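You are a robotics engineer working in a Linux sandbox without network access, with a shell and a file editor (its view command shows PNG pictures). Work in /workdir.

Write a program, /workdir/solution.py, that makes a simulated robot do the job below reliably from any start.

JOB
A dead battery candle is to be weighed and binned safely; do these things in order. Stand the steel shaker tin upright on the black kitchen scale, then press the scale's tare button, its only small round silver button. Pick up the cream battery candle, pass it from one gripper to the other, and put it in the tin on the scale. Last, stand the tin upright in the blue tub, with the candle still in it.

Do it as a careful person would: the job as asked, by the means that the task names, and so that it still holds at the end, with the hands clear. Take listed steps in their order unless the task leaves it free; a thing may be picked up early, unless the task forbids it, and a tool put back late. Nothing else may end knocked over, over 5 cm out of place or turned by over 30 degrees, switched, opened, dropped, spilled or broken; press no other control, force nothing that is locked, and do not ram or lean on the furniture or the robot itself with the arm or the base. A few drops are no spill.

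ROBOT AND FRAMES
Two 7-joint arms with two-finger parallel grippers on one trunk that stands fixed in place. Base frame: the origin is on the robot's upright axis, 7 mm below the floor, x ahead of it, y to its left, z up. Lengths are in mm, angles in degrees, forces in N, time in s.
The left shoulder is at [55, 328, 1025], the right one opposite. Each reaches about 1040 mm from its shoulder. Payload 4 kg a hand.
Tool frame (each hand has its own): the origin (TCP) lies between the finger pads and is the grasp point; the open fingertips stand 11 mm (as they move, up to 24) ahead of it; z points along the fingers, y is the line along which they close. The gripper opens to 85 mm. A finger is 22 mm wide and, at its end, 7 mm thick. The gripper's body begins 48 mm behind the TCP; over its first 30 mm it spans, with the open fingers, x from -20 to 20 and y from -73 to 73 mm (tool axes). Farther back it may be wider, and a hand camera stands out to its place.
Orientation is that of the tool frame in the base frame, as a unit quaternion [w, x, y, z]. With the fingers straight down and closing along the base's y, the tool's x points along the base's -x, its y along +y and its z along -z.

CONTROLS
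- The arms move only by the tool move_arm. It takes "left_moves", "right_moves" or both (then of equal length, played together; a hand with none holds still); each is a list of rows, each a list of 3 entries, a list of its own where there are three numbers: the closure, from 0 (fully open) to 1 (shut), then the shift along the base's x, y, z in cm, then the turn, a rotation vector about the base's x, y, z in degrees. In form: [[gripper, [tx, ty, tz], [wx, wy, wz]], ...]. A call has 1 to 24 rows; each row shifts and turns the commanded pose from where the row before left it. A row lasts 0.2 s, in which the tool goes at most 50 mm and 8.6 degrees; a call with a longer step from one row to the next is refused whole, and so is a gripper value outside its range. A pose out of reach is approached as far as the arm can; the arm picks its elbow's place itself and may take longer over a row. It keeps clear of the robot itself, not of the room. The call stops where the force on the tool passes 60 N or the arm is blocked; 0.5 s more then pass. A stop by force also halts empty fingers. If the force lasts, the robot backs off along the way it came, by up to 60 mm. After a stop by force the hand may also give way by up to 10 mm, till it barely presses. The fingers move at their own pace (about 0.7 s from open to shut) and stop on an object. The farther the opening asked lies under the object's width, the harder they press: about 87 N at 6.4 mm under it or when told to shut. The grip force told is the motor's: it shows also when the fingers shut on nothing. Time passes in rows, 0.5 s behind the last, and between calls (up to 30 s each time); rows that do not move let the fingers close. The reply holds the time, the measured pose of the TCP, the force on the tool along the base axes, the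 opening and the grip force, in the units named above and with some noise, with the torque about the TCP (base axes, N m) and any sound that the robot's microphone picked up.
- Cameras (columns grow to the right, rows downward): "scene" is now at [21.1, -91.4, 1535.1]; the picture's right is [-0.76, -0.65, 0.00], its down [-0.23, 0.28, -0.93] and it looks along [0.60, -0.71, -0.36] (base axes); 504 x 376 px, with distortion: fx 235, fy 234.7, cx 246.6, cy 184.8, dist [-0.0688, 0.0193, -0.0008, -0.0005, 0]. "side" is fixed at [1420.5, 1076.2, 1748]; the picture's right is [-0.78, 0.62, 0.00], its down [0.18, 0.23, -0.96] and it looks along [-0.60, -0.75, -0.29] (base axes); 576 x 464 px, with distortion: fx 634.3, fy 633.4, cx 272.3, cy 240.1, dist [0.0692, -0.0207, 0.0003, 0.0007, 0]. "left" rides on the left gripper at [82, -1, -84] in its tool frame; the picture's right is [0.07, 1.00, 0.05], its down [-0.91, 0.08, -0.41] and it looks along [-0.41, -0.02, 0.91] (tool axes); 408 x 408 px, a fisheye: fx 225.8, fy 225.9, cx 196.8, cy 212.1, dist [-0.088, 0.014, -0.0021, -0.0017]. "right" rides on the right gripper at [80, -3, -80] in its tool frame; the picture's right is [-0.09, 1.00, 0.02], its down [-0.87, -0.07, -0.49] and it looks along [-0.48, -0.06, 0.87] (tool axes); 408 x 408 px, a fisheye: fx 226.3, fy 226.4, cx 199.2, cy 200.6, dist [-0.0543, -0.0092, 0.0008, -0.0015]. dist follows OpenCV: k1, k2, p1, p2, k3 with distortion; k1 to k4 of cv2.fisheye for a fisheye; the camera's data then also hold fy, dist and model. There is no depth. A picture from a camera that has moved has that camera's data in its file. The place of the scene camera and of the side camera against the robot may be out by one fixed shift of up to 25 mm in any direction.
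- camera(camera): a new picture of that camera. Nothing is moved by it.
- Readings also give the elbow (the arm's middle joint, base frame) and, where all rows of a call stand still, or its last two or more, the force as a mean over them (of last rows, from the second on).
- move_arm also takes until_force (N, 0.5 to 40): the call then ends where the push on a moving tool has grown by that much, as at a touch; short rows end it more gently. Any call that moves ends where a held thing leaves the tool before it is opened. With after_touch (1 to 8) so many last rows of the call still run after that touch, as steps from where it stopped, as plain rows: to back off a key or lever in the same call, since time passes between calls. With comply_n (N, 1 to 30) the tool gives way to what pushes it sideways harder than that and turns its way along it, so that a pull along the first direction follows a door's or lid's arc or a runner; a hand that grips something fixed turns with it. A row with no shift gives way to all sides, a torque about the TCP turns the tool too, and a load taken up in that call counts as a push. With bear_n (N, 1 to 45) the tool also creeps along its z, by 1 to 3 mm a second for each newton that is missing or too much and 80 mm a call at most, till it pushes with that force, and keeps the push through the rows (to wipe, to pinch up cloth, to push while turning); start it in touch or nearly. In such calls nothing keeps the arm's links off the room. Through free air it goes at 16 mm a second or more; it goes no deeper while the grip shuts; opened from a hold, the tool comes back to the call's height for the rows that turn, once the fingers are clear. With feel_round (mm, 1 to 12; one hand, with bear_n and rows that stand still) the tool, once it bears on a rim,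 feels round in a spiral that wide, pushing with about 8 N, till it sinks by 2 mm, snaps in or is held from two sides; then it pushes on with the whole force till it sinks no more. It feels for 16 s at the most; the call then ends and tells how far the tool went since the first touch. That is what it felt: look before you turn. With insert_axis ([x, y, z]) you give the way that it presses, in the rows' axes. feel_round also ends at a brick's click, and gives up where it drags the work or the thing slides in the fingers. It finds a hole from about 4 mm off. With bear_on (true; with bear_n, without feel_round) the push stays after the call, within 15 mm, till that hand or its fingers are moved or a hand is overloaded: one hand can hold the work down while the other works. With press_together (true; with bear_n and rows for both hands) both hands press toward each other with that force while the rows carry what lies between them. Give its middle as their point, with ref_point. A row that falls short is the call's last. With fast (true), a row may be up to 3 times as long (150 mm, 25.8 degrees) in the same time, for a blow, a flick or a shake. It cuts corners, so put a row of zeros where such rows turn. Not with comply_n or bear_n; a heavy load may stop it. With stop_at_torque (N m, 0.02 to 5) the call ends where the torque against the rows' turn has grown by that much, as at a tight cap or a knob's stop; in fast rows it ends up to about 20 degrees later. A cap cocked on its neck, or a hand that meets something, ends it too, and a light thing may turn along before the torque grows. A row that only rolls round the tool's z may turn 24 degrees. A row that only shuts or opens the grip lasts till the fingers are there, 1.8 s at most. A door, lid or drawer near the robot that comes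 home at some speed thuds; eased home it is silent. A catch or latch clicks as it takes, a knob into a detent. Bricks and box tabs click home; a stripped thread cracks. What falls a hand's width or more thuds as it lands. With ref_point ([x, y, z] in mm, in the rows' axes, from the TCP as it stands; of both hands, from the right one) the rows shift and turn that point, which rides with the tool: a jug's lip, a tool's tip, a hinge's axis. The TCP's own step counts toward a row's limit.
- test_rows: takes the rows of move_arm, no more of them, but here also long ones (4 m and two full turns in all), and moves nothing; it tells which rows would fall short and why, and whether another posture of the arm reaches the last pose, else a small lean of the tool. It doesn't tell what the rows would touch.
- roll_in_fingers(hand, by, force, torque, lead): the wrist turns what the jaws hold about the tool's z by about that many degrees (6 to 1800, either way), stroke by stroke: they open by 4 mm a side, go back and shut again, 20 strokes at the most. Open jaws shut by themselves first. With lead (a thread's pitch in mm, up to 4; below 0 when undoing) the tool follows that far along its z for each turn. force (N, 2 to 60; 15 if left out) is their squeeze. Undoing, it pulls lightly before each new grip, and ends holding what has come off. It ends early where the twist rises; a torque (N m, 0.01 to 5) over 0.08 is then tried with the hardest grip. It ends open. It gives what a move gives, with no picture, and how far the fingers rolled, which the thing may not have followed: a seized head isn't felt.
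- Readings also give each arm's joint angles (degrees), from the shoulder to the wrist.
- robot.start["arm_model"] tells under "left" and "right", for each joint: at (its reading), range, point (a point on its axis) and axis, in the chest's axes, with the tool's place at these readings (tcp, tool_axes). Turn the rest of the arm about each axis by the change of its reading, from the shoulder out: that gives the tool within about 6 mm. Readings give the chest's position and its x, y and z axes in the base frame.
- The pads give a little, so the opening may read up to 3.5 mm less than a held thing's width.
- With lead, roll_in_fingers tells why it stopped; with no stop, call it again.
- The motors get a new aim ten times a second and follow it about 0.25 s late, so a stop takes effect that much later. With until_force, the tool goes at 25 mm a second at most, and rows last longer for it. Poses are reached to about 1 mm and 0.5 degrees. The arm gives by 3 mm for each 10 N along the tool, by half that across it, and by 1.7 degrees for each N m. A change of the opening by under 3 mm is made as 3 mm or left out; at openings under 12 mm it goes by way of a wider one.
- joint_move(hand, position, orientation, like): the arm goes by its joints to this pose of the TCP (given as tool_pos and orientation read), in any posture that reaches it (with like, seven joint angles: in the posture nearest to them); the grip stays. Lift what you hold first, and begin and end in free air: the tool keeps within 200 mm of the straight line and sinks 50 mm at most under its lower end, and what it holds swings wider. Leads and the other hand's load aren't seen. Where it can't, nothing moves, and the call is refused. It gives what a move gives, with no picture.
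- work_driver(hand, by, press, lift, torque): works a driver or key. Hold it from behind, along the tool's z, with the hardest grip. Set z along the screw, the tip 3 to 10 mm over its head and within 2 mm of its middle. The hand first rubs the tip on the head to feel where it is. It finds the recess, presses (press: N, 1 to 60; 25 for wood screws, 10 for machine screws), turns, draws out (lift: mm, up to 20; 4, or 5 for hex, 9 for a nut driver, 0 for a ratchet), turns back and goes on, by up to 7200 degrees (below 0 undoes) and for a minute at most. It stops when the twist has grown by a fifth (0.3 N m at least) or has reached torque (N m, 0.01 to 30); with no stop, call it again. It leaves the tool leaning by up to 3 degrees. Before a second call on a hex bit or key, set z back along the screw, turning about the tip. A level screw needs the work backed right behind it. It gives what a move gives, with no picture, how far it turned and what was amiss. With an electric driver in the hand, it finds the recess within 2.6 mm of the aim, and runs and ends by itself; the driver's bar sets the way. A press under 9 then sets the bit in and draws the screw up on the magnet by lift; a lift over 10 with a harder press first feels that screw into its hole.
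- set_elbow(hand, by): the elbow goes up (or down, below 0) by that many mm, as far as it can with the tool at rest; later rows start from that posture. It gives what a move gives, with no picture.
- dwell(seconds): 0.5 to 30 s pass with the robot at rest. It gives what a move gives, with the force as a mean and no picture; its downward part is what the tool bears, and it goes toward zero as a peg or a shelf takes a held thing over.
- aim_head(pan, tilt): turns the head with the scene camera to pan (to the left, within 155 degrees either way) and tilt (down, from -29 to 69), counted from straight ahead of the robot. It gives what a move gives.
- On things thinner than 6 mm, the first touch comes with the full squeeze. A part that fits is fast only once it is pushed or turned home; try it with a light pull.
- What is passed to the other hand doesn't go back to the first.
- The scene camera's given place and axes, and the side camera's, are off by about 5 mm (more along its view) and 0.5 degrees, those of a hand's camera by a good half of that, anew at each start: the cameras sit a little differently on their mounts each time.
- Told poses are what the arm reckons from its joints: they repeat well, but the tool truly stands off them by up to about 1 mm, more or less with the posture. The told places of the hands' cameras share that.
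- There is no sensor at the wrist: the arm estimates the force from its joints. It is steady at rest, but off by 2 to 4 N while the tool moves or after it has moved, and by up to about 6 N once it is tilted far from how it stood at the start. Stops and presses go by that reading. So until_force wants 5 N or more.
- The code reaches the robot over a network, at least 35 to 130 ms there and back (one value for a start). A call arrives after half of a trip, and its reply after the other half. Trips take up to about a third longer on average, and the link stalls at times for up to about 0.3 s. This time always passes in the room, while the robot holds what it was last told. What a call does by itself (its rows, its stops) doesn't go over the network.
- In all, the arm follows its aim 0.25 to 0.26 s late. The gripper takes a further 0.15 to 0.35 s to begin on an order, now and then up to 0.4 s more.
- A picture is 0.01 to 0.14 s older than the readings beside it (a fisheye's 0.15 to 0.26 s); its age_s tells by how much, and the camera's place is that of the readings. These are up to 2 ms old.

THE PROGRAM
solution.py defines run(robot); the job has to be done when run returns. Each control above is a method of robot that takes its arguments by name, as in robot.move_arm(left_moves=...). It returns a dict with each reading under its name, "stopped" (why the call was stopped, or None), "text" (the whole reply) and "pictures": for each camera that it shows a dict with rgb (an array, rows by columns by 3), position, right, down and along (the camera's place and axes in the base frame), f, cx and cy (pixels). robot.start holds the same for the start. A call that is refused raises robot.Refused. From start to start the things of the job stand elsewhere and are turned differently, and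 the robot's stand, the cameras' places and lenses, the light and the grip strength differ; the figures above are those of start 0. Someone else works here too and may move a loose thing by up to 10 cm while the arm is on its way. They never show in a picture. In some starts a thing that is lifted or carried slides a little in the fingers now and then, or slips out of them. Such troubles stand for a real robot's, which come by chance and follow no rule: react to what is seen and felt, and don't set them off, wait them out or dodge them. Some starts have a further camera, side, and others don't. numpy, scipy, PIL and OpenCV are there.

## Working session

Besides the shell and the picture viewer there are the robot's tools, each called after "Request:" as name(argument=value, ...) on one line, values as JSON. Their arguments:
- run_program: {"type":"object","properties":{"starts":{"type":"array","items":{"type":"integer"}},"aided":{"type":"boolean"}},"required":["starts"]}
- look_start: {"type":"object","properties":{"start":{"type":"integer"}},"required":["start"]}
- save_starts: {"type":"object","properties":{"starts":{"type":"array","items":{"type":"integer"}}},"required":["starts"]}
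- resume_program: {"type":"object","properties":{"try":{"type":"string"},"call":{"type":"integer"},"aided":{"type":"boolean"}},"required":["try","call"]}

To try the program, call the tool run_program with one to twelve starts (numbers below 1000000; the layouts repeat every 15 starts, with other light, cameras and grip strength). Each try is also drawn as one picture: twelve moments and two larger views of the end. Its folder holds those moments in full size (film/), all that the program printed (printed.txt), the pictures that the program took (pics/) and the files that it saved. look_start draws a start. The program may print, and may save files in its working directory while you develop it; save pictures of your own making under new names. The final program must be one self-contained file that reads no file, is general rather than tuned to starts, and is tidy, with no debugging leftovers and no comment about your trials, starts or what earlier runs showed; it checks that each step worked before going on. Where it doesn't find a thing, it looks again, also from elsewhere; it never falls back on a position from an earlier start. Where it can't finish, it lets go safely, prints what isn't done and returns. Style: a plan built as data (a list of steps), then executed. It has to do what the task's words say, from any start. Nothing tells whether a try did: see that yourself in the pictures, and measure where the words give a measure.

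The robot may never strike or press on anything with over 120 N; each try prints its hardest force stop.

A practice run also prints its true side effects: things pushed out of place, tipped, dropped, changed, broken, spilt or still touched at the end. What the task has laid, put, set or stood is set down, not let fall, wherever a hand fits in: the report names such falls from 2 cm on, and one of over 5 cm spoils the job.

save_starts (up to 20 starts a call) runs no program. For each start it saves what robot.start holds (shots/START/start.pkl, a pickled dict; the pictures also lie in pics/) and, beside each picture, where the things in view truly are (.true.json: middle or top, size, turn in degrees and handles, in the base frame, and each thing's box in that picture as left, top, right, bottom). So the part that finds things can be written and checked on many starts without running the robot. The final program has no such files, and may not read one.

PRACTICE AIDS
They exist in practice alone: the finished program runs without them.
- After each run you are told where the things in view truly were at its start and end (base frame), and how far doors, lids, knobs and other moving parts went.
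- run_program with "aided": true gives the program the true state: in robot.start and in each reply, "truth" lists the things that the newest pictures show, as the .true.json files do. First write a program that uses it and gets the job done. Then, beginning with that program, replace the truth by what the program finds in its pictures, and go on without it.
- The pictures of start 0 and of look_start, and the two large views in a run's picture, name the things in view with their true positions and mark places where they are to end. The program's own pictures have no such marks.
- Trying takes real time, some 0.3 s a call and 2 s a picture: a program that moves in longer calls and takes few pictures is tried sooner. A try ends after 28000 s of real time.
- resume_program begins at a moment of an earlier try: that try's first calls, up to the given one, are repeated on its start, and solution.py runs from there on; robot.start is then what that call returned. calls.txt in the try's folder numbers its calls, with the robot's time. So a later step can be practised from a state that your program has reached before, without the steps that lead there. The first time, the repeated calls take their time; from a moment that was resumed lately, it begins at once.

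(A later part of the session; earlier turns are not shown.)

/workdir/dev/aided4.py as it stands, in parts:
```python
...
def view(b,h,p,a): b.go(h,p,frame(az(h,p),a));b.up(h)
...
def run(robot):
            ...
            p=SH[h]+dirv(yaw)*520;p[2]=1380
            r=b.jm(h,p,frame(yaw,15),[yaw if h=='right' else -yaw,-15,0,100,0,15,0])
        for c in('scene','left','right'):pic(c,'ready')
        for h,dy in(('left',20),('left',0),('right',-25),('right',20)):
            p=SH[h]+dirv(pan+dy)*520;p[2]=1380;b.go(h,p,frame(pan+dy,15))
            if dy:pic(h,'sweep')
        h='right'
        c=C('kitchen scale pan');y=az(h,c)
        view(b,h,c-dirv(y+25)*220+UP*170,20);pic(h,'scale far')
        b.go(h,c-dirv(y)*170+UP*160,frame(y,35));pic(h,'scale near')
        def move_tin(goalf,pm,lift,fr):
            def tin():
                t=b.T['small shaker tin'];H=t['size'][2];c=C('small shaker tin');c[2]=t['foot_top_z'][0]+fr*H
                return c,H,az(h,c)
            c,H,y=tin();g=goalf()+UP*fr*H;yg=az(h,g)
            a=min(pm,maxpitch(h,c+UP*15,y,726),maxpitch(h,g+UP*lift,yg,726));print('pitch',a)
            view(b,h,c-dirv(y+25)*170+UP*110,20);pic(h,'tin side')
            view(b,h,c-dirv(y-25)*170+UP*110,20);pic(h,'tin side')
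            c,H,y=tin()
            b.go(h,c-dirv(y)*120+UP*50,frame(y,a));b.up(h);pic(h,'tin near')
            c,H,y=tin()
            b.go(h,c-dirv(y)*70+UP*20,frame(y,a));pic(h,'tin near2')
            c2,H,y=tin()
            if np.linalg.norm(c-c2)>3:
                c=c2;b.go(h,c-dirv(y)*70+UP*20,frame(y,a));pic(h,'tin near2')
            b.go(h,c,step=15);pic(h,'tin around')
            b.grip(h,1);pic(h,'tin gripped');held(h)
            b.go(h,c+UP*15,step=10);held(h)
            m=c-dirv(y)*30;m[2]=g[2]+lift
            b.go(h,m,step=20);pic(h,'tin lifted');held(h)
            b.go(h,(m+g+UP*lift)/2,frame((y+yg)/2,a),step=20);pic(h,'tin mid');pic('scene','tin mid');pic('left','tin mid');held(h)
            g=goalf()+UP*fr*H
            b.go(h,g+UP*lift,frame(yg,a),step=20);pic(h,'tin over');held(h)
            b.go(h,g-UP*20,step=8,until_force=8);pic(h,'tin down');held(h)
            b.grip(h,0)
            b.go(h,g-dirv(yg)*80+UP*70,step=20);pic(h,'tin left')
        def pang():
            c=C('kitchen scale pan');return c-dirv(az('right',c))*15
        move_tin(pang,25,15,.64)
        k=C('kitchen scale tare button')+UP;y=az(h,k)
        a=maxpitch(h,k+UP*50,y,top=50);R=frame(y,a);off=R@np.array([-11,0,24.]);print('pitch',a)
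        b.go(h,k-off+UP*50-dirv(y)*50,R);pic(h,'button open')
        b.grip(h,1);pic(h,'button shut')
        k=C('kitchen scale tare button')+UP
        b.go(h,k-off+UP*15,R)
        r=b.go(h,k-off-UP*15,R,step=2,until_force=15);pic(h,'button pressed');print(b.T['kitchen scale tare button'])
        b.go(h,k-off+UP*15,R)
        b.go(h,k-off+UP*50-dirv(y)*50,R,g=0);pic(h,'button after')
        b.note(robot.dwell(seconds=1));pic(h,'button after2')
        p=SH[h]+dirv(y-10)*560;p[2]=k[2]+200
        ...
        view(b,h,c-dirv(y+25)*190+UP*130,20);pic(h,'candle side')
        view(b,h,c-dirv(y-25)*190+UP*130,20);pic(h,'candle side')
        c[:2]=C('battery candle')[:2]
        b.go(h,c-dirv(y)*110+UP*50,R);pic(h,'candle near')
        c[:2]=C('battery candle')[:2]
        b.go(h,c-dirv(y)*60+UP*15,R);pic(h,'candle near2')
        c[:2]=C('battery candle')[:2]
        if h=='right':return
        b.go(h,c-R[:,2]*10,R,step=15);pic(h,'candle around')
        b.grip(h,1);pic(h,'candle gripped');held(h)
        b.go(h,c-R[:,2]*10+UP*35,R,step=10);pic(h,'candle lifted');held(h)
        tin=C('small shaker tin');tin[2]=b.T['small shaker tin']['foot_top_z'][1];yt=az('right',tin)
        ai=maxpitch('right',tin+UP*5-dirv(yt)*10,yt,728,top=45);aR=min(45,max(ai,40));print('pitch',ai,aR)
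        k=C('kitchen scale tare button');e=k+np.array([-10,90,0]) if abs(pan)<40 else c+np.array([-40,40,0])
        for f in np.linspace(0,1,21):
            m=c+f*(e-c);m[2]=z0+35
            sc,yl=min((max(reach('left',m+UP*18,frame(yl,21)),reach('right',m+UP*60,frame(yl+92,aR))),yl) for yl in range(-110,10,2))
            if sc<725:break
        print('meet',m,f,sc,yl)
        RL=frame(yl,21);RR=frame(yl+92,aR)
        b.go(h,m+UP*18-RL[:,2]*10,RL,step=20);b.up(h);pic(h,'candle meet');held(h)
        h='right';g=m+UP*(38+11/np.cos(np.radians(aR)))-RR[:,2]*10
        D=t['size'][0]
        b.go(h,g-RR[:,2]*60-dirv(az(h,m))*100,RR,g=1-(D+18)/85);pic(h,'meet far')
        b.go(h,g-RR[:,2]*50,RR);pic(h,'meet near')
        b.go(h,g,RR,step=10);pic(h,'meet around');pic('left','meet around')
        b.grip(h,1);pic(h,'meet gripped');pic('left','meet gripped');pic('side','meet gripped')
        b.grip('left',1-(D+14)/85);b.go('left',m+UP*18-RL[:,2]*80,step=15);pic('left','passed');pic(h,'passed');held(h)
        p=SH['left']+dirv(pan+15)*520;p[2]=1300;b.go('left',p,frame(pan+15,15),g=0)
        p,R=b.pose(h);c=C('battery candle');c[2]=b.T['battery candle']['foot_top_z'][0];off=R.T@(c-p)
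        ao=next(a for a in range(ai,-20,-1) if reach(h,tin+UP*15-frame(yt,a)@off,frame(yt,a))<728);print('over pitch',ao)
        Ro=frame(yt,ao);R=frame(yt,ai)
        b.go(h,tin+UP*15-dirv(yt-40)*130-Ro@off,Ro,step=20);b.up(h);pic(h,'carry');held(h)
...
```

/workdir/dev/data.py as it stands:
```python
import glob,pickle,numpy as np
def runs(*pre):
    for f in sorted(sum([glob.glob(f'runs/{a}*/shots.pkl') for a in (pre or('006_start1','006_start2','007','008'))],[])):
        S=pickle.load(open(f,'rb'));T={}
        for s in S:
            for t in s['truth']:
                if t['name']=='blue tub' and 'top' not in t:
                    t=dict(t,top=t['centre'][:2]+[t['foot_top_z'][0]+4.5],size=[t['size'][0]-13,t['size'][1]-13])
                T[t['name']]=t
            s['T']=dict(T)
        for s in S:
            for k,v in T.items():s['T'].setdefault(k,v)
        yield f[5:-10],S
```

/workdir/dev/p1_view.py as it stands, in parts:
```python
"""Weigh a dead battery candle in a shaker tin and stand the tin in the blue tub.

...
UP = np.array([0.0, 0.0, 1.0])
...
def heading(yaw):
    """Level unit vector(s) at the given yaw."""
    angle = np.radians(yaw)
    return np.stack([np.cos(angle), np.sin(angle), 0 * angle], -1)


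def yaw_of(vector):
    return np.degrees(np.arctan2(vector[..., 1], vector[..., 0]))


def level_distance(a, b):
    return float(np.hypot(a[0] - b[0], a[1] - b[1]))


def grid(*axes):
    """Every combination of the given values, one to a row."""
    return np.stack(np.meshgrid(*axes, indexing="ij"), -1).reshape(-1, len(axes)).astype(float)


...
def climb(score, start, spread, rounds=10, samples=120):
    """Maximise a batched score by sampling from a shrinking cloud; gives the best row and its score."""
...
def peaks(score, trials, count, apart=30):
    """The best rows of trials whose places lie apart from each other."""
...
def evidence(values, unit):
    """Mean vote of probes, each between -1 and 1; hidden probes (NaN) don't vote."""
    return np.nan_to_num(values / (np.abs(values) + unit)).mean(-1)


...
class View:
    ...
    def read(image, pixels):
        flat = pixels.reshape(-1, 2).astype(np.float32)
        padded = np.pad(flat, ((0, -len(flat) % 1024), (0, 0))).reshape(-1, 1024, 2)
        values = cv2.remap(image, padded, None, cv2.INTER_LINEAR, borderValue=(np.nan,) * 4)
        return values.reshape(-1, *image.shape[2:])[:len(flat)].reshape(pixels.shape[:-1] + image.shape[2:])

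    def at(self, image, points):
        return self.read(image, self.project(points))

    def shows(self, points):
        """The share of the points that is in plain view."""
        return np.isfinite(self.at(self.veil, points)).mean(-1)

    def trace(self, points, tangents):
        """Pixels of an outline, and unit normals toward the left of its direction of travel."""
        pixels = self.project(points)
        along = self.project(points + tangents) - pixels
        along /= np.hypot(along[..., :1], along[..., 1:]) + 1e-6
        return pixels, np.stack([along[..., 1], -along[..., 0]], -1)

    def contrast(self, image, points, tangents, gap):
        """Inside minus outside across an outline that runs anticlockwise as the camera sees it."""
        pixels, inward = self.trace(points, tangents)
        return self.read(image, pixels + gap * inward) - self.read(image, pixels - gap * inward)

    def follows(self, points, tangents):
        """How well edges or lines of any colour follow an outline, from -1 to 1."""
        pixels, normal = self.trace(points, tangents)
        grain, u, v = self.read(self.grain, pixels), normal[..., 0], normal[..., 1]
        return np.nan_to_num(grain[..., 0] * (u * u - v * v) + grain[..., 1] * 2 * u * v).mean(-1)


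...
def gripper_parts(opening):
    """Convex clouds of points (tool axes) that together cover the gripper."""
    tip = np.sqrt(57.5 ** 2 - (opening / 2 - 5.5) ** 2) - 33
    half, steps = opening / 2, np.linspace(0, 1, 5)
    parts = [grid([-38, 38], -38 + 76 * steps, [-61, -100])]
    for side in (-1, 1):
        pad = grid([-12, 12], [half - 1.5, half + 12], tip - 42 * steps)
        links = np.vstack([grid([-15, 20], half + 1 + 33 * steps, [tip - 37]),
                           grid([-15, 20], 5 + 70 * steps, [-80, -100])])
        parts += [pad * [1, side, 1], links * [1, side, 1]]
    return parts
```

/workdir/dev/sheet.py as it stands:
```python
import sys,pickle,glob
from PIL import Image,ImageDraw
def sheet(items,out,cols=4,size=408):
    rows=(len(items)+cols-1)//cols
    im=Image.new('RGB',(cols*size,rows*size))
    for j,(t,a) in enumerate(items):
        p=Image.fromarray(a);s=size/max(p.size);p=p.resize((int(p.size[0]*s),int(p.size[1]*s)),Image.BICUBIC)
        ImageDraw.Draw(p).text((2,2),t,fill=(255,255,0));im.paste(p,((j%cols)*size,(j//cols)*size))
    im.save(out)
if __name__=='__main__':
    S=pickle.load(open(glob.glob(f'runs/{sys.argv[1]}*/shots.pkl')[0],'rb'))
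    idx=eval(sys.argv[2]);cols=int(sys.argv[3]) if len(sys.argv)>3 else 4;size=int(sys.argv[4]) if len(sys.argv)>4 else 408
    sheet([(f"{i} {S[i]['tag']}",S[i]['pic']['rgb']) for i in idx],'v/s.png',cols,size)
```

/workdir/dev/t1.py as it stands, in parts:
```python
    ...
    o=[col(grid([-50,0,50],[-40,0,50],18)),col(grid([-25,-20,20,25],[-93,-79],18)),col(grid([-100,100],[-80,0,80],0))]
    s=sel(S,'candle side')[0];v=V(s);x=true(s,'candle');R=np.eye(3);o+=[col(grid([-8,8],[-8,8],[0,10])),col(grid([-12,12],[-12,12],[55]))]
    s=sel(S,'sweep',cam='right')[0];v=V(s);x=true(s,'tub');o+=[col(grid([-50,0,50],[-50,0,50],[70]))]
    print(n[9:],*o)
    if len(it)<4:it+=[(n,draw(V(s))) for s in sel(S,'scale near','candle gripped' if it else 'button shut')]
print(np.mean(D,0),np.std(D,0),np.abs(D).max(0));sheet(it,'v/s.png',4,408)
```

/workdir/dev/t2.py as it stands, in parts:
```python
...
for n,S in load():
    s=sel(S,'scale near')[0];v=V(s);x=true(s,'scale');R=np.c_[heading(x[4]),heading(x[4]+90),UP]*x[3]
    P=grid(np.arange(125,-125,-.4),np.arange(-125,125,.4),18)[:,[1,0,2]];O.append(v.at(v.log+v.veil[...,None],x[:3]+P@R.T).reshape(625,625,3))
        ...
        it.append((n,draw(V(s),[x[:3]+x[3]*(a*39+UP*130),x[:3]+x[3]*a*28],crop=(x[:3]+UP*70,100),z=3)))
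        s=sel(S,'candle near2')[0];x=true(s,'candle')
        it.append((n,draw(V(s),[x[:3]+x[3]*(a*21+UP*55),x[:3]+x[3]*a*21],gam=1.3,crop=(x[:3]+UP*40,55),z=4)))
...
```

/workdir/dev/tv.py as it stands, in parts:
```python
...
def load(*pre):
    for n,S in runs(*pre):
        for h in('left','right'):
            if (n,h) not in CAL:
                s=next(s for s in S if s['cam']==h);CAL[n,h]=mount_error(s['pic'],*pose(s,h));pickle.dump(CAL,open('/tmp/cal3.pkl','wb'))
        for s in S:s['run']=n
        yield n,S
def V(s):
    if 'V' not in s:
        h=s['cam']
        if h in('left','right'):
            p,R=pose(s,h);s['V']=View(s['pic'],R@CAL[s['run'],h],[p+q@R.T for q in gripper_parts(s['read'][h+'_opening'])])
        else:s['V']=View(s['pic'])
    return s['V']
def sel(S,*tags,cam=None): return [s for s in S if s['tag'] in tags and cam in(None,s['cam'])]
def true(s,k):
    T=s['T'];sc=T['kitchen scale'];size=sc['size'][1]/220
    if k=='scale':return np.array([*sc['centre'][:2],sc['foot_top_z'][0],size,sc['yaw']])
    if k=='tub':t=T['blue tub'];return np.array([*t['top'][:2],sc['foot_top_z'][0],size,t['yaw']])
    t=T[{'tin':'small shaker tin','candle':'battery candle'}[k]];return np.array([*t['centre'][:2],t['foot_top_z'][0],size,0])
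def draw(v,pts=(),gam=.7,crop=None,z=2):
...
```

View /workdir/v/s.png

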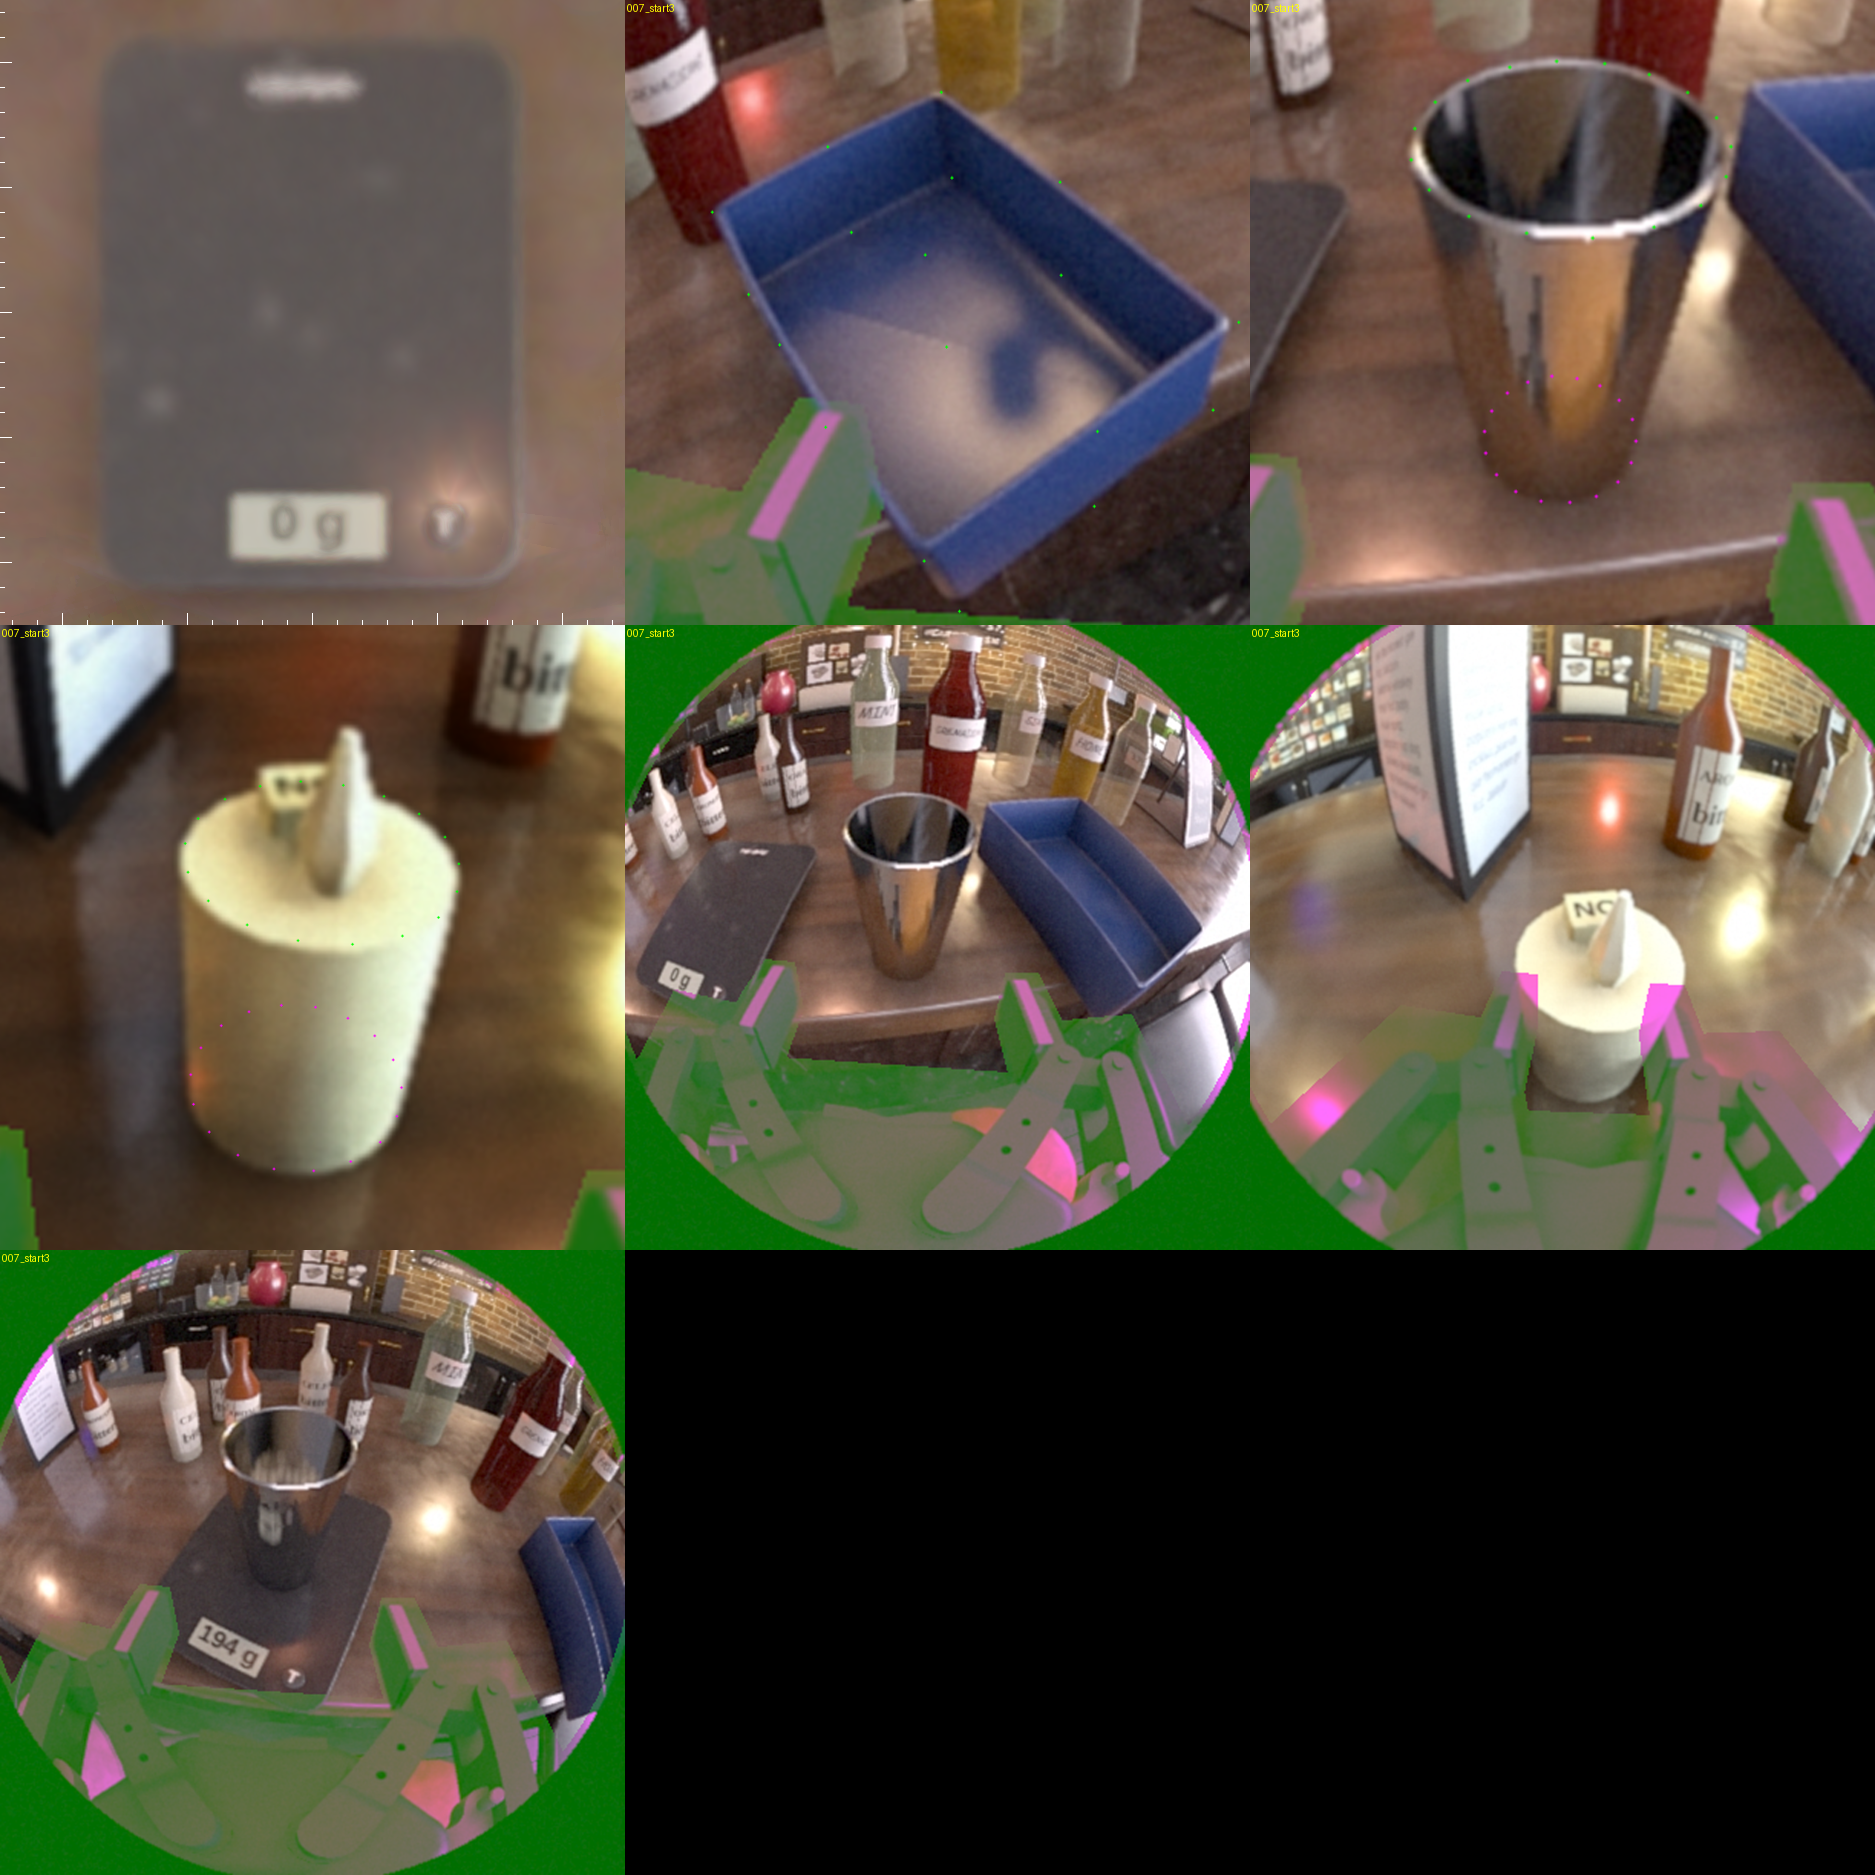

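```bash
cd /workdir; python - <<'E'
s=open('dev/p1_view.py').read()
s=s.replace("grid([-38, 38], -38 + 76 * steps, [-61, -100])]","np.vstack([grid([-15, 30], -32 + 64 * steps, [-63]), grid([-38, 38], [-38, 38], [-100])])]")
s=s.replace("""np.vstack([grid([-15, 20], half + 1 + 33 * steps, [tip - 37]),
                           grid([-15, 20], 5 + 70 * steps, [-80, -100])])""","""np.vstack([grid([-8, 20], half + 1 + 31 * steps, [tip - 40]),
                           grid([-15, 20], 5 + 65 * steps, [-85, -100])])""")
open('dev/p1_view.py','w').write(s)
E
cat > dev/p2_things.py <<'E'


# --------------------------------------------------------------------------------------- things
# The pose of a thing is a row (x, y, height of its foot, size factor, yaw).

def turned(poses, vectors):
    ahead, left = heading(poses[:, None, 4]), heading(poses[:, None, 4] + 90)
    return vectors[..., :1] * ahead + vectors[..., 1:2] * left + vectors[..., 2:] * UP


def placed(poses, points):
    """Points of a model, for each of the poses."""
    return poses[:, None, :3] + poses[:, None, 3:4] * turned(poses, np.asarray(points, float))


def circle(radius, height, count):
    """Points and tangents of a level circle."""
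    angles = np.arange(count) * 360 / count
    return radius * heading(angles) + height * UP, heading(angles + 90)


def rectangle(middle, half_x, half_y, spacing, margin):
    """Points and tangents along the sides of a level rectangle, short of its corners by margin."""
    points, tangents = [], []
    for yaw, out, half in ((0, half_x, half_y), (90, half_y, half_x), (180, half_x, half_y), (270, half_y, half_x)):
        for along in np.linspace(margin - half, half - margin, int(2 * (half - margin) / spacing) + 1):
            points.append(middle + out * heading(yaw) + along * heading(yaw + 90))
            tangents.append(heading(yaw + 90))
    return np.array(points), np.array(tangents)


def outline_of(poses, outline):
    return placed(poses, outline[0]), turned(poses, outline[1])


def round_silhouette(view, poses, foot_radius, top_radius, height):
    """Outlines of an upright round body in a view: its two sides, the near foot and the far top."""
    eye = (view.eye - poses[:, :3]) / poses[:, 3:4]
    slope = (top_radius - foot_radius) / height
    facing = yaw_of(eye)[:, None]
    ratio = (foot_radius + slope * eye[:, 2:]) / (np.hypot(eye[:, :1], eye[:, 1:2]) + 1e-6)
    limb = np.degrees(np.arccos(np.clip(ratio, -1, 1)))

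    def surface(angles, heights):
        local = heading(angles) * (foot_radius + slope * heights) + heights * UP
        return poses[:, None, :3] + poses[:, None, 3:4] * local

    sign, arc = np.repeat([1, -1], 6), np.linspace(-0.9, 0.9, 10)
    side, near, far = facing + sign * limb, facing + arc * limb, facing + 180 + arc * (180 - limb)
    heights = np.tile(np.linspace(0.1, 0.9, 6), 2)[:, None] * height
    return ((surface(side, heights), sign[:, None] * (UP + slope * heading(side))),
            (surface(near, 0), heading(near + 90)), (surface(far, height), heading(far + 90)))


class Tub:
    """An open box, known by its blue silhouette."""
    name, spacing, yaws, least = "blue tub", 25, range(0, 180, 15), 0.4
    HALF, HEIGHT, FLOOR = (76, 116), 70, 4.5
    RIM = rectangle(HEIGHT * UP, *HALF, 24, 4)
    marks = RIM[0]

    def hint(self, view, poses):
        inside = evidence(view.at(view.blue, placed(poses, circle(55, 45, 8)[0])), 0.1)
        return inside - evidence(view.at(view.blue, placed(poses, circle(190, 45, 6)[0])), 0.1)

    def match(self, view, poses, slack):
        rim, tangents = outline_of(poses, self.RIM)
        faces_eye = ((view.eye - rim) * np.cross(tangents, UP)).sum(-1, keepdims=True) > 0
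        edge = rim - faces_eye * poses[:, None, 3:4] * self.HEIGHT * UP
        steps = sum(view.contrast(view.blue, edge, tangents, gap * slack) for gap in (1, 3))
        return np.nan_to_num(steps).mean(-1) / 4


class Scale:
    """A black slab with a pale display, a logo and the tare button. Its origin is under the display."""
    name, spacing, yaws, least = "scale", 8, range(0, 360, 10), 0.25
    HEIGHT = 18
    PAN, BUTTON = np.array([1, 104, HEIGHT]), np.array([55.5, 0, HEIGHT + 2])
    BODY = rectangle(np.array([1, 86, HEIGHT]), 84, 109, 20, 18)
    DISPLAY = rectangle(HEIGHT * UP, 31.2, 13.2, 6, 3)
    LOGO = grid(np.arange(-17, 14, 6), [176], [HEIGHT])
    marks = np.vstack([BODY[0], DISPLAY[0]])

    def hint(self, view, poses):
        middle = view.at(view.light, placed(poses, circle(7, self.HEIGHT, 3)[0])).mean(-1, keepdims=True)
        around = placed(poses, circle(48, self.HEIGHT, 8)[0])
        return evidence(middle - view.at(view.light, around) - 0.3, 0.3)

    def match(self, view, poses, slack):
        body, display = outline_of(poses, self.BODY), outline_of(poses, self.DISPLAY)
        logo, before, behind = (view.at(view.light, placed(poses, self.LOGO + [0, y, 0])) for y in (0, -11, 11))
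        return (0.25 * evidence(-view.contrast(view.warmth, *body, 2.5 * slack), 0.15)
                + 0.2 * view.follows(*body)
                + 0.3 * evidence(view.contrast(view.light, *display, 1.2 * slack), 0.5)
                + 0.1 * view.follows(*display)
                + 0.15 * evidence(logo - np.maximum(before, behind), 0.3))


class Tin:
    """A tapered cup that mirrors its surroundings, known by the thin ring of its rim and by its sides."""
    name, spacing, yaws, least = "tin", 4, [0], 0.25
    FOOT_RADIUS, RADIUS, HEIGHT = 27.5, 38, 130
    RIM = circle(RADIUS, HEIGHT - 1, 48)
    marks = RIM[0]

    def hint(self, view, poses):
        return view.follows(*outline_of(poses, circle(self.RADIUS, self.HEIGHT - 1, 12)))

    def match(self, view, poses, slack):
        rim = outline_of(poses, self.RIM)
        pixels, inward = view.trace(*rim)
        on, inner, outer = (view.read(view.light, pixels + gap * slack * inward) for gap in (0, 2.5, -2.5))
        sides = round_silhouette(view, poses, self.FOOT_RADIUS, self.RADIUS, self.HEIGHT)[0]
        return (0.4 * view.follows(*rim) + 0.2 * view.follows(*sides)
                + 0.25 * evidence(on - inner, 0.3) + 0.15 * evidence(on - outer, 0.3))


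class Candle:
    """A short cream cylinder, with its flame and its switch on top."""
    name, spacing, yaws, least = "candle", 7, [0], 0.3
    RADIUS, HEIGHT = 21, 55
    marks = np.vstack([circle(RADIUS, 0, 6)[0], circle(RADIUS, HEIGHT, 6)[0]])

    def hint(self, view, poses):
        middle = view.at(view.light, placed(poses, grid([0], [0], [10, 30, 50]))).min(-1, keepdims=True)
        around = np.vstack([circle(65, 30, 6)[0], grid([0], [0], [105, 125])])
        return evidence(middle - view.at(view.light, placed(poses, around)) - 0.3, 0.3)

    def match(self, view, poses, slack):
        parts = [0.6 * evidence(view.contrast(view.light, *part, 1.5 * slack), 0.3) + 0.4 * view.follows(*part)
                 for part in round_silhouette(view, poses, self.RADIUS, self.RADIUS, self.HEIGHT)]
        return 0.6 * np.mean(parts, 0) + 0.4 * np.min(parts, 0)


TUB, SCALE, TIN, CANDLE = Tub(), Scale(), Tin(), Candle()


def fit(thing, views, pose, spread, slack=1.0, rounds=10):
    """The best pose near the given one, and how well it matches the views that show it."""
    spread = np.array(spread, float) * [1, 1, 1, 1, len(thing.yaws) > 1]
    pose, total = climb(lambda poses: sum(thing.match(view, poses, slack) for view in views), pose, spread, rounds)
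    shown = sum(view.shows(placed(pose[None], thing.marks))[0] for view in views)
    return pose, total / max(shown, 0.5 + 0.2 * len(views))


def search(thing, views, places, heights, size, doubt=0.0, tries=8):
    """The best pose over the given places; doubt is how uncertain the height is."""
    trials = np.vstack([np.column_stack([places, np.tile([height, size, 0], (len(places), 1))]) for height in heights])
    spread = np.array([thing.spacing / 2 + doubt, thing.spacing / 2 + doubt, doubt, doubt / 500, 5])
    found = []
    for start in peaks(lambda poses: sum(thing.hint(view, poses) for view in views), trials, tries):
        turns = start + grid([0], [0], [0], [0], thing.yaws)
        start = turns[np.argmax(sum(thing.match(view, turns, 2.0) for view in views))]
        start, _ = fit(thing, views, start, spread, slack=2.0, rounds=4)
        found.append(fit(thing, views, start, spread / 2, rounds=4))
    search.all = sorted(found, key=lambda item: -item[1])
    return fit(thing, views, max(found, key=lambda item: item[1])[0], spread / 2)


def places_about(middle, radius, spacing):
    span = np.arange(-radius, radius + 1, spacing)
    offsets = grid(span, span)
    return middle[:2] + offsets[np.hypot(*offsets.T) <= radius]
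E
cat > dev/t3.py <<'E'
from tv import *
def area(sp):
    P=places_about(np.zeros(2),1400,sp);d=np.minimum(np.hypot(*(P-[60,330]).T),np.hypot(*(P-[60,-330]).T));return P[(d<1080)&(d>350)&(P[:,0]>-200)]
k=sys.argv[1];th=dict(tub=TUB,scale=SCALE,tin=TIN,candle=CANDLE)[k]
def tr(s,k):
    x=true(s,k)
    if k=='scale':x[:3]=placed(x[None],[[-1,-86,0]])[0,0]
    return x
if __name__=='__main__':
  for n,S in load():
    ss=sel(S,'ready','sweep');vs=[V(s) for s in ss if s['cam']!='scene' or k=='tub'];x=tr(ss[0],k);t=time.time()
    if k=='tub':p,q=search(th,vs,area(th.spacing),np.arange(800,1250,30),1,15,4)
    else:p,q=search(th,vs,area(th.spacing),[x[2]+3],x[3]*1.01,4,12)
    e=p-x;e[4]=(e[4]+90)%180-90;oth=[(b,a) for a,b in search.all if level_distance(a,x)>25]
    print(n[9:],e,'q %.2f'%q,'other %.2f'%oth[0][0] if oth else '',oth[0][1][:2].round() if oth else '','%.1fs'%(time.time()-t))
E
python dev/t3.py tub > /tmp/a & python dev/t3.py scale > /tmp/b; wait; cat /tmp/a /tmp/b
```

```text
1 [ 15.37  -7.23 -12.34   0.01  -1.17] q 0.66   0.6s
2 [ 5.26 -4.37 -0.68 -0.01  0.07] q 0.63   0.7s
0 [ 0.38  2.32  5.08 -0.02 -0.23] q 0.55 other 0.35 [ 168. -999.] 0.7s
10 [1.27 0.91 3.4  0.   0.12] q 0.77 other 0.25 [ 809. -818.] 0.6s
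3 [ 7.59 -6.54 -9.06  0.01 -0.88] q 0.66   0.6s
4 [3.54 1.04 0.11 0.   0.43] q 0.68   0.6s
5 [ 2.57  2.89  4.56 -0.01 -0.08] q 0.77   0.7s
7 [-1.12 -0.47  1.61 -0.01  0.17] q 0.67   0.7s
8 [ 4.72 -1.71  1.08 -0.01 -1.38] q 0.63 other 0.37 [ 995. -762.] 0.7s
9 [ 3.94  3.36  3.02 -0.02 -0.93] q 0.50 other 0.35 [  219. -1107.] 0.7s
11 [ 7.76 -3.4  -5.51  0.02  0.45] q 0.78 other 0.47 [ 851. -647.] 0.7s
12 [-8.49  8.18 14.96 -0.04  0.38] q 0.68 other 0.41 [ 920. -866.] 0.7s
13 [  7.99  -5.24 -14.63  -0.    -1.24] q 0.66 other 0.26 [ 904. -507.] 0.7s
14 [-0.32 -0.57  1.2  -0.02 -0.21] q 0.77   0.7s
16 [ 15.25  -6.55 -10.8    0.01  -1.49] q 0.66   0.7s
17 [  7.13  -2.11 -12.88   0.03   1.04] q 0.61   0.7s
21 [-1.81  0.16  4.13  0.01  0.43] q 0.62   0.6s
24 [ 3.5  -1.79  2.94 -0.01 -1.11] q 0.56 other 0.41 [  184. -1079.] 0.7s
1 [ 0.8   0.41  5.66  0.01 -0.13] q 0.55 other 0.35 [1058.  -89.] 1.4s
2 [ 3.36 -2.22 -0.38 -0.   -0.29] q 0.63 other 0.40 [ 921. -177.] 1.4s
0 [ 0.42 -0.02 -0.78  0.01 -0.75] q 0.54 other 0.19 [ 670. -414.] 1.4s
10 [166.12 -17.62   0.95   0.     2.6 ] q 0.27 other 0.27 [ 906. -204.] 1.4s
3 [ 1.38 -0.15  0.18  0.01  0.61] q 0.58 other 0.34 [ 942. -269.] 1.4s
4 [169.07  24.12  -6.88  -0.01   2.4 ] q 0.31 other 0.31 [972. -53.] 1.4s
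5 [163.69 -17.58   0.74  -0.04  -0.14] q 0.26 other 0.25 [ 918. -189.] 1.4s
7 [218.78 715.09 -15.96  -0.03  80.14] q 0.21 other 0.21 [936. 498.] 1.4s
8 [2.87 0.45 0.45 0.   0.38] q 0.58 other 0.32 [ 976. -100.] 1.4s
9 [ 1.67  0.84 -2.61  0.01  1.08] q 0.58 other 0.18 [ 883. -607.] 1.4s
11 [ 2.59  1.66  2.22  0.01 -0.65] q 0.52 other 0.18 [997. 473.] 1.4s
12 [ 3.96 -2.07  1.78  0.01  0.88] q 0.60 other 0.33 [ 964. -232.] 1.4s
13 [ 2.94 -1.23 -1.91  0.    2.21] q 0.50 other 0.33 [946. -53.] 1.4s
14 [-0.22  2.44 -2.23  0.    0.72] q 0.58 other 0.38 [1002.  -76.] 1.4s
16 [ 3.94  2.99 -0.97  0.02 -0.87] q 0.47 other 0.19 [1078.  660.] 1.4s
17 [-0.03  2.24 -1.81  0.   -0.8 ] q 0.59 other 0.34 [ 920. -171.] 1.4s
21 [ 4.99  1.   -5.04  0.01 -0.33] q 0.56 other 0.36 [1069. -115.] 1.5s
24 [ 5.59 -0.26 -0.6   0.01 -0.23] q 0.55 other 0.17 [ 893. -605.] 1.4s
```

```bash
cd /workdir; export OMP_NUM_THREADS=1 OPENBLAS_NUM_THREADS=1; python dev/t3.py tin > /tmp/a & python dev/t3.py candle > /tmp/b; wait; cat /tmp/a /tmp/b
```

```text
1 [ 0.94  0.65  5.32 -0.    0.  ] q 0.45 other 0.19 [1146.  387.] 2.2s
2 [ 2.07 -1.63  1.72 -0.01  0.  ] q 0.52 other 0.26 [1000. -482.] 2.3s
0 [ 0.65 -1.31 -1.06 -0.    0.  ] q 0.52 other 0.19 [  701. -1162.] 2.2s
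10 [3.18 0.8  1.54 0.   0.  ] q 0.46 other 0.24 [1023. -532.] 2.2s
3 [ 2.83  0.4   1.44 -0.01  0.  ] q 0.54 other 0.16 [ 990. -532.] 2.2s
4 [ 2.87  1.66 -0.83  0.    0.  ] q 0.41 other 0.28 [1091. -626.] 2.2s
5 [ 3.87 -0.12  0.95 -0.    0.  ] q 0.44 other 0.30 [ 984. -426.] 2.2s
7 [-0.87  0.12  4.32 -0.01  0.  ] q 0.40 other 0.25 [928. 160.] 2.3s
8 [ 2.74  0.75  2.56 -0.01  0.  ] q 0.55 other 0.28 [1083. -382.] 2.3s
9 [ 378.83 -350.77   19.32   -0.09    0.  ] q 0.20 other 0.20 [  719. -1172.] 2.4s
11 [ 7.   -2.6  -1.35  0.    0.  ] q 0.51 other 0.22 [1091.  595.] 2.3s
12 [ 1.31 -0.13  6.26 -0.02  0.  ] q 0.48 other 0.22 [1043. -509.] 2.4s
13 [-0.64  3.83  0.24  0.02  0.  ] q 0.43 other 0.23 [1087. -730.] 2.3s
14 [ 2.45  2.85  2.83 -0.03  0.  ] q 0.46 other 0.15 [ 553. -717.] 2.3s
16 [ 4.92  1.8   1.31 -0.    0.  ] q 0.48 other 0.09 [928. 408.] 2.2s
17 [-0.48  1.33  1.81 -0.02  0.  ] q 0.54 other 0.32 [ 996. -480.] 2.2s
21 [ 5.29 -1.07  1.46 -0.02  0.  ] q 0.51 other 0.14 [1084. -600.] 2.4s
24 [ 439.36 -306.08   24.03   -0.04    0.  ] q 0.18 other 0.18 [  743. -1103.] 2.3s
1 [ 0.87 -1.11  5.84  0.03  0.  ] q 0.68 other 0.37 [1127.  125.] 1.2s
2 [ 220.42 -328.47   16.48   -0.09    0.  ] q 0.60 other 0.55 [ 996. -333.] 1.2s
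0 [ 1.72 -1.8  -1.85  0.03  0.  ] q 0.57 other 0.42 [ 725. -863.] 1.2s
10 [1.68 0.57 4.73 0.03 0.  ] q 0.67 other 0.55 [1112.  -83.] 1.2s
3 [1.35 0.74 0.7  0.06 0.  ] q 0.62 other 0.54 [1030.   68.] 1.2s
4 [2.17 0.72 1.74 0.03 0.  ] q 0.66 other 0.48 [1102.  -87.] 1.2s
5 [ 0.63 -0.31  0.67  0.03  0.  ] q 0.53 other 0.45 [ 983. -116.] 1.2s
7 [-1.18 -1.82  1.39  0.02  0.  ] q 0.70 other 0.47 [1071. -105.] 1.2s
8 [-0.89  0.51  2.69  0.02  0.  ] q 0.63 other 0.51 [1091. -148.] 1.2s
9 [0.83 2.31 2.45 0.   0.  ] q 0.55 other 0.35 [ 632. -949.] 1.3s
11 [-0.05  1.55  7.05  0.01  0.  ] q 0.63 other 0.39 [1077.  -85.] 1.3s
12 [ 5.01 -0.54  2.44  0.03  0.  ] q 0.49 other 0.44 [1053. -296.] 1.2s
13 [-3.57 -2.01  5.27  0.03  0.  ] q 0.70 other 0.57 [1014. -174.] 1.2s
14 [-2.61  2.67  0.17  0.05  0.  ] q 0.72 other 0.60 [1064.   53.] 1.2s
16 [2.6  2.82 1.02 0.06 0.  ] q 0.61 other 0.33 [1128.  125.] 1.3s
17 [-1.7  -0.74  4.53 -0.01  0.  ] q 0.60 other 0.57 [ 991. -329.] 1.2s
21 [ 5.    3.46 -4.58  0.04  0.  ] q 0.61 other 0.34 [ 576. 1020.] 1.2s
24 [ 6.46  0.43 -2.73  0.05  0.  ] q 0.60 other 0.37 [ 637. -953.] 1.2s
```

```bash
cd /workdir; export OMP_NUM_THREADS=1 OPENBLAS_NUM_THREADS=1; cat > dev/t4.py <<'E'
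from tv import *
def tr(s,k):
    x=true(s,k)
    if k=='scale':x[:3]=placed(x[None],[[-1,-86,0]])[0,0]
    return x
TH=dict(tub=TUB,scale=SCALE,tin=TIN,candle=CANDLE)
F=[4,4,4,.015,2];P=[3,3,0,0,2];H=[3,3,3,0,0]
tests=[('scale',['scale far','scale near'],slice(9),F),('scale',['button open'],slice(9),P),('scale',['button shut'],slice(9),P),('scale',['tin left'],slice(1),P),
('tub',['tub'],slice(2),P),
('tin',['tin side'],slice(2),F),('tin',['tin side'],slice(2,4),F),('tin',['tin near2'],slice(1),P),('tin',['tin near2'],slice(-1,None),P),('tin',['tin near2'],slice(1),H),('tin',['tin around'],slice(1),P),('tin',['tin lifted'],slice(1),H),('tin',['tin over'],slice(1,2),H),('tin',['carry'],slice(1),P),('tin',['after'],slice(1),P),('tin',['tin left'],slice(1),H),('tin',['tin left'],slice(1,2),H),
('candle',['candle side'],slice(2),F),('candle',['candle near2'],slice(1),P),('candle',['candle near2'],slice(1),H),('candle',['candle around'],slice(1),P),('candle',['candle meet'],slice(1),H),('candle',['candle meet','meet near'],slice(2),H),('candle',['meet near'],slice(2),H),('candle',['carry'],slice(1),H)]
D=list(load());rng=np.random.default_rng(1)
if __name__=='__main__':
 for k,tags,sl,sp in tests:
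  if len(sys.argv)>1 and k not in sys.argv:continue
  E=[];Q=[];N=[]
  for n,S in D:
    ss=sel(S,*tags)[sl]
    if not ss:continue
    x=tr(ss[-1],k);vs=[V(s) for s in ss];p=x+rng.normal(size=5)*sp*.7
    p,q=fit(TH[k],vs,p,sp,2.,4);p,q=fit(TH[k],vs,p,np.array(sp)/2);e=p-x
    a=heading(yaw_of(x[:3]-vs[-1].eye));e[:2]=e[:2]@a[:2],a[0]*e[1]-a[1]*e[0];e[3]*=100
    E.append(e[:4]);Q.append(q);N.append(n[9:])
  E=np.array(E);np.set_printoptions(precision=1)
  print(k,tags,'mean',E.mean(0),'sd',E.std(0),'max',abs(E).max(0),N[abs(E[:,:3]).max(1).argmax()],'q %.2f(%s) %.2f'%(min(Q),N[np.argmin(Q)],np.mean(Q)))
 print([(round(S[0]['T']['small shaker tin']['size'][2]/130/true(S[0],'tin')[3],3),round(S[0]['T']['battery candle']['size'][2]/80/true(S[0],'tin')[3],3),round(S[0]['T']['blue tub']['size'][1]/227/true(S[0],'tin')[3],3)) for n,S in D].__repr__().replace('np.float64','').replace('(','').replace(')','') if len(sys.argv)<2 else '')
E
time python dev/t4.py
```

```text
scale ['scale far', 'scale near'] mean [ 2.2  0.6 -3.8  1.6] sd [2.1 1.1 6.6 2.1] max [ 7.3  3.6 21.3  7. ] 7 q 0.58(11) 0.65
scale ['button open'] mean [-0.3 -0.1  0.  -0. ] sd [0.9 1.1 0.  0. ] max [2.  2.4 0.  0. ] 11 q 0.41(12) 0.47
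scale ['button shut'] mean [-0.  -0.3  0.   0. ] sd [0.5 1.  0.  0. ] max [1.3 2.2 0.  0. ] 11 q 0.42(12) 0.47
scale ['tin left'] mean [ 0.4 -0.7  0.   0. ] sd [1.1 0.9 0.  0. ] max [3.2 2.1 0.  0. ] 12 q 0.20(12) 0.36
tub ['tub'] mean [ 1.5  0.5  0.  -0. ] sd [2.4 1.6 0.  0. ] max [7.1 2.8 0.  0. ] 16 q 0.63(7) 0.72
tin ['tin side'] mean [ 1.3  1.   2.  -1.2] sd [2.9 1.8 4.6 1.7] max [9.5 5.1 9.6 4.5] 8 q 0.56(17) 0.62
tin ['tin side'] mean [ 0.3  1.1  2.3 -1.5] sd [3.1 2.6 4.  1.3] max [7.8 6.2 8.8 4.4] 12 q 0.17(7) 0.52
tin ['tin near2'] mean [1.5 0.  0.  0. ] sd [2. 1. 0. 0.] max [6.6 3.1 0.  0. ] 16 q 0.52(16) 0.60
tin ['tin near2'] mean [ 1.5  0.3  0.  -0. ] sd [2.1 1.1 0.  0. ] max [5.3 1.9 0.  0. ] 7 q 0.30(7) 0.53
tin ['tin near2'] mean [ 1.5  0.1 -0.3 -0. ] sd [2.5 1.  1.5 0. ] max [8.3 2.8 2.9 0. ] 11 q 0.54(14) 0.63
tin ['tin around'] mean [ 1.5 -0.4  0.   0. ] sd [1.  0.9 0.  0. ] max [3.3 2.2 0.  0. ] 16 q 0.27(4) 0.53
tin ['tin lifted'] mean [ 2.5  0.3 -1.1 -0. ] sd [1.4 0.5 1.4 0. ] max [7.1 1.2 5.1 0. ] 4 q 0.43(4) 0.60
tin ['tin over'] mean [ 2.8  0.1 -1.5  0. ] sd [2.  1.1 1.8 0. ] max [8.7 2.4 6.7 0. ] 17 q 0.00(7) 0.48
tin ['carry'] mean [ 1.   0.2  0.  -0. ] sd [1.5 0.6 0.  0. ] max [3.9 1.7 0.  0. ] 2 q 0.53(17) 0.59
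tin ['after'] mean [ 1.1  0.5  0.  -0. ] sd [1.2 1.1 0.  0. ] max [3.  2.2 0.  0. ] 11 q 0.14(7) 0.57
tin ['tin left'] mean [ 2.4  0.3 -1.2 -0. ] sd [0.6 0.9 1.4 0. ] max [3.8 3.1 3.5 0. ] 14 q 0.57(14) 0.61
tin ['tin left'] mean [ 2.3  0.3 -0.8  0. ] sd [1.  0.8 2.7 0. ] max [3.2 1.6 5.8 0. ] 10 q 0.00(7) 0.61
candle ['candle side'] mean [ 1.6  1.  -1.6  2.9] sd [1.6 1.8 2.5 1.3] max [6.5 5.7 6.2 5.3] 24 q 0.55(17) 0.67
candle ['candle near2'] mean [-0.1 -0.3  0.  -0. ] sd [2.2 1.2 0.  0. ] max [6.8 4.1 0.  0. ] 8 q 0.52(3) 0.61
candle ['candle near2'] mean [-0.6 -0.3  1.  -0. ] sd [1.1 1.2 2.1 0. ] max [3.9 4.3 5.2 0. ] 13 q 0.53(3) 0.63
candle ['candle around'] mean [ 0.2 -0.1  0.  -0. ] sd [1.  0.7 0.  0. ] max [1.7 1.3 0.  0. ] 16 q 0.53(3) 0.66
candle ['candle meet'] mean [ 0.4  0.1  0.6 -0. ] sd [1.  0.7 1.8 0. ] max [2.8 1.5 5.4 0. ] 3 q 0.21(3) 0.27
candle ['candle meet', 'meet near'] mean [ 1.7 -0.1  0.5 -0. ] sd [2.1 0.7 2.1 0. ] max [4.9 1.2 4.3 0. ] 5 q 0.34(12) 0.41
candle ['meet near'] mean [ 2.2  0.1 -1.6 -0. ] sd [4.5 1.  5.4 0. ] max [12.7  2.2 11.6  0. ] 13 q 0.53(8) 0.58
candle ['carry'] mean [ 1.5  0.2 -1.9 -0. ] sd [5.2 3.4 6.4 0. ] max [11.1 10.5 14.1  0. ] 17 q 0.06(0) 0.28
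[1.001, 1.005, 1.006, 1.003, 0.998, 1.003, 1.004, 1.0, 1.003, 1.006, 0.996, 1.007, 1.001, 0.995, 1.002, 1.004, 0.998, 1.002, 1.0, 1.002, 0.993, 1.0, 1.002, 1.007, 0.998, 0.997, 1.003, 1.0, 0.998, 1.002, 1.002, 1.001, 1.007, 1.004, 1.0, 1.003, 1.0, 1.002, 1.003, 1.001, 0.995, 1.002, 1.001, 1.005, 1.006, 1.003, 0.998, 1.003, 1.001, 0.995, 1.002, 1.0, 0.998, 1.002]
real	0m24.129s
user	0m21.479s
sys	0m2.583s
```

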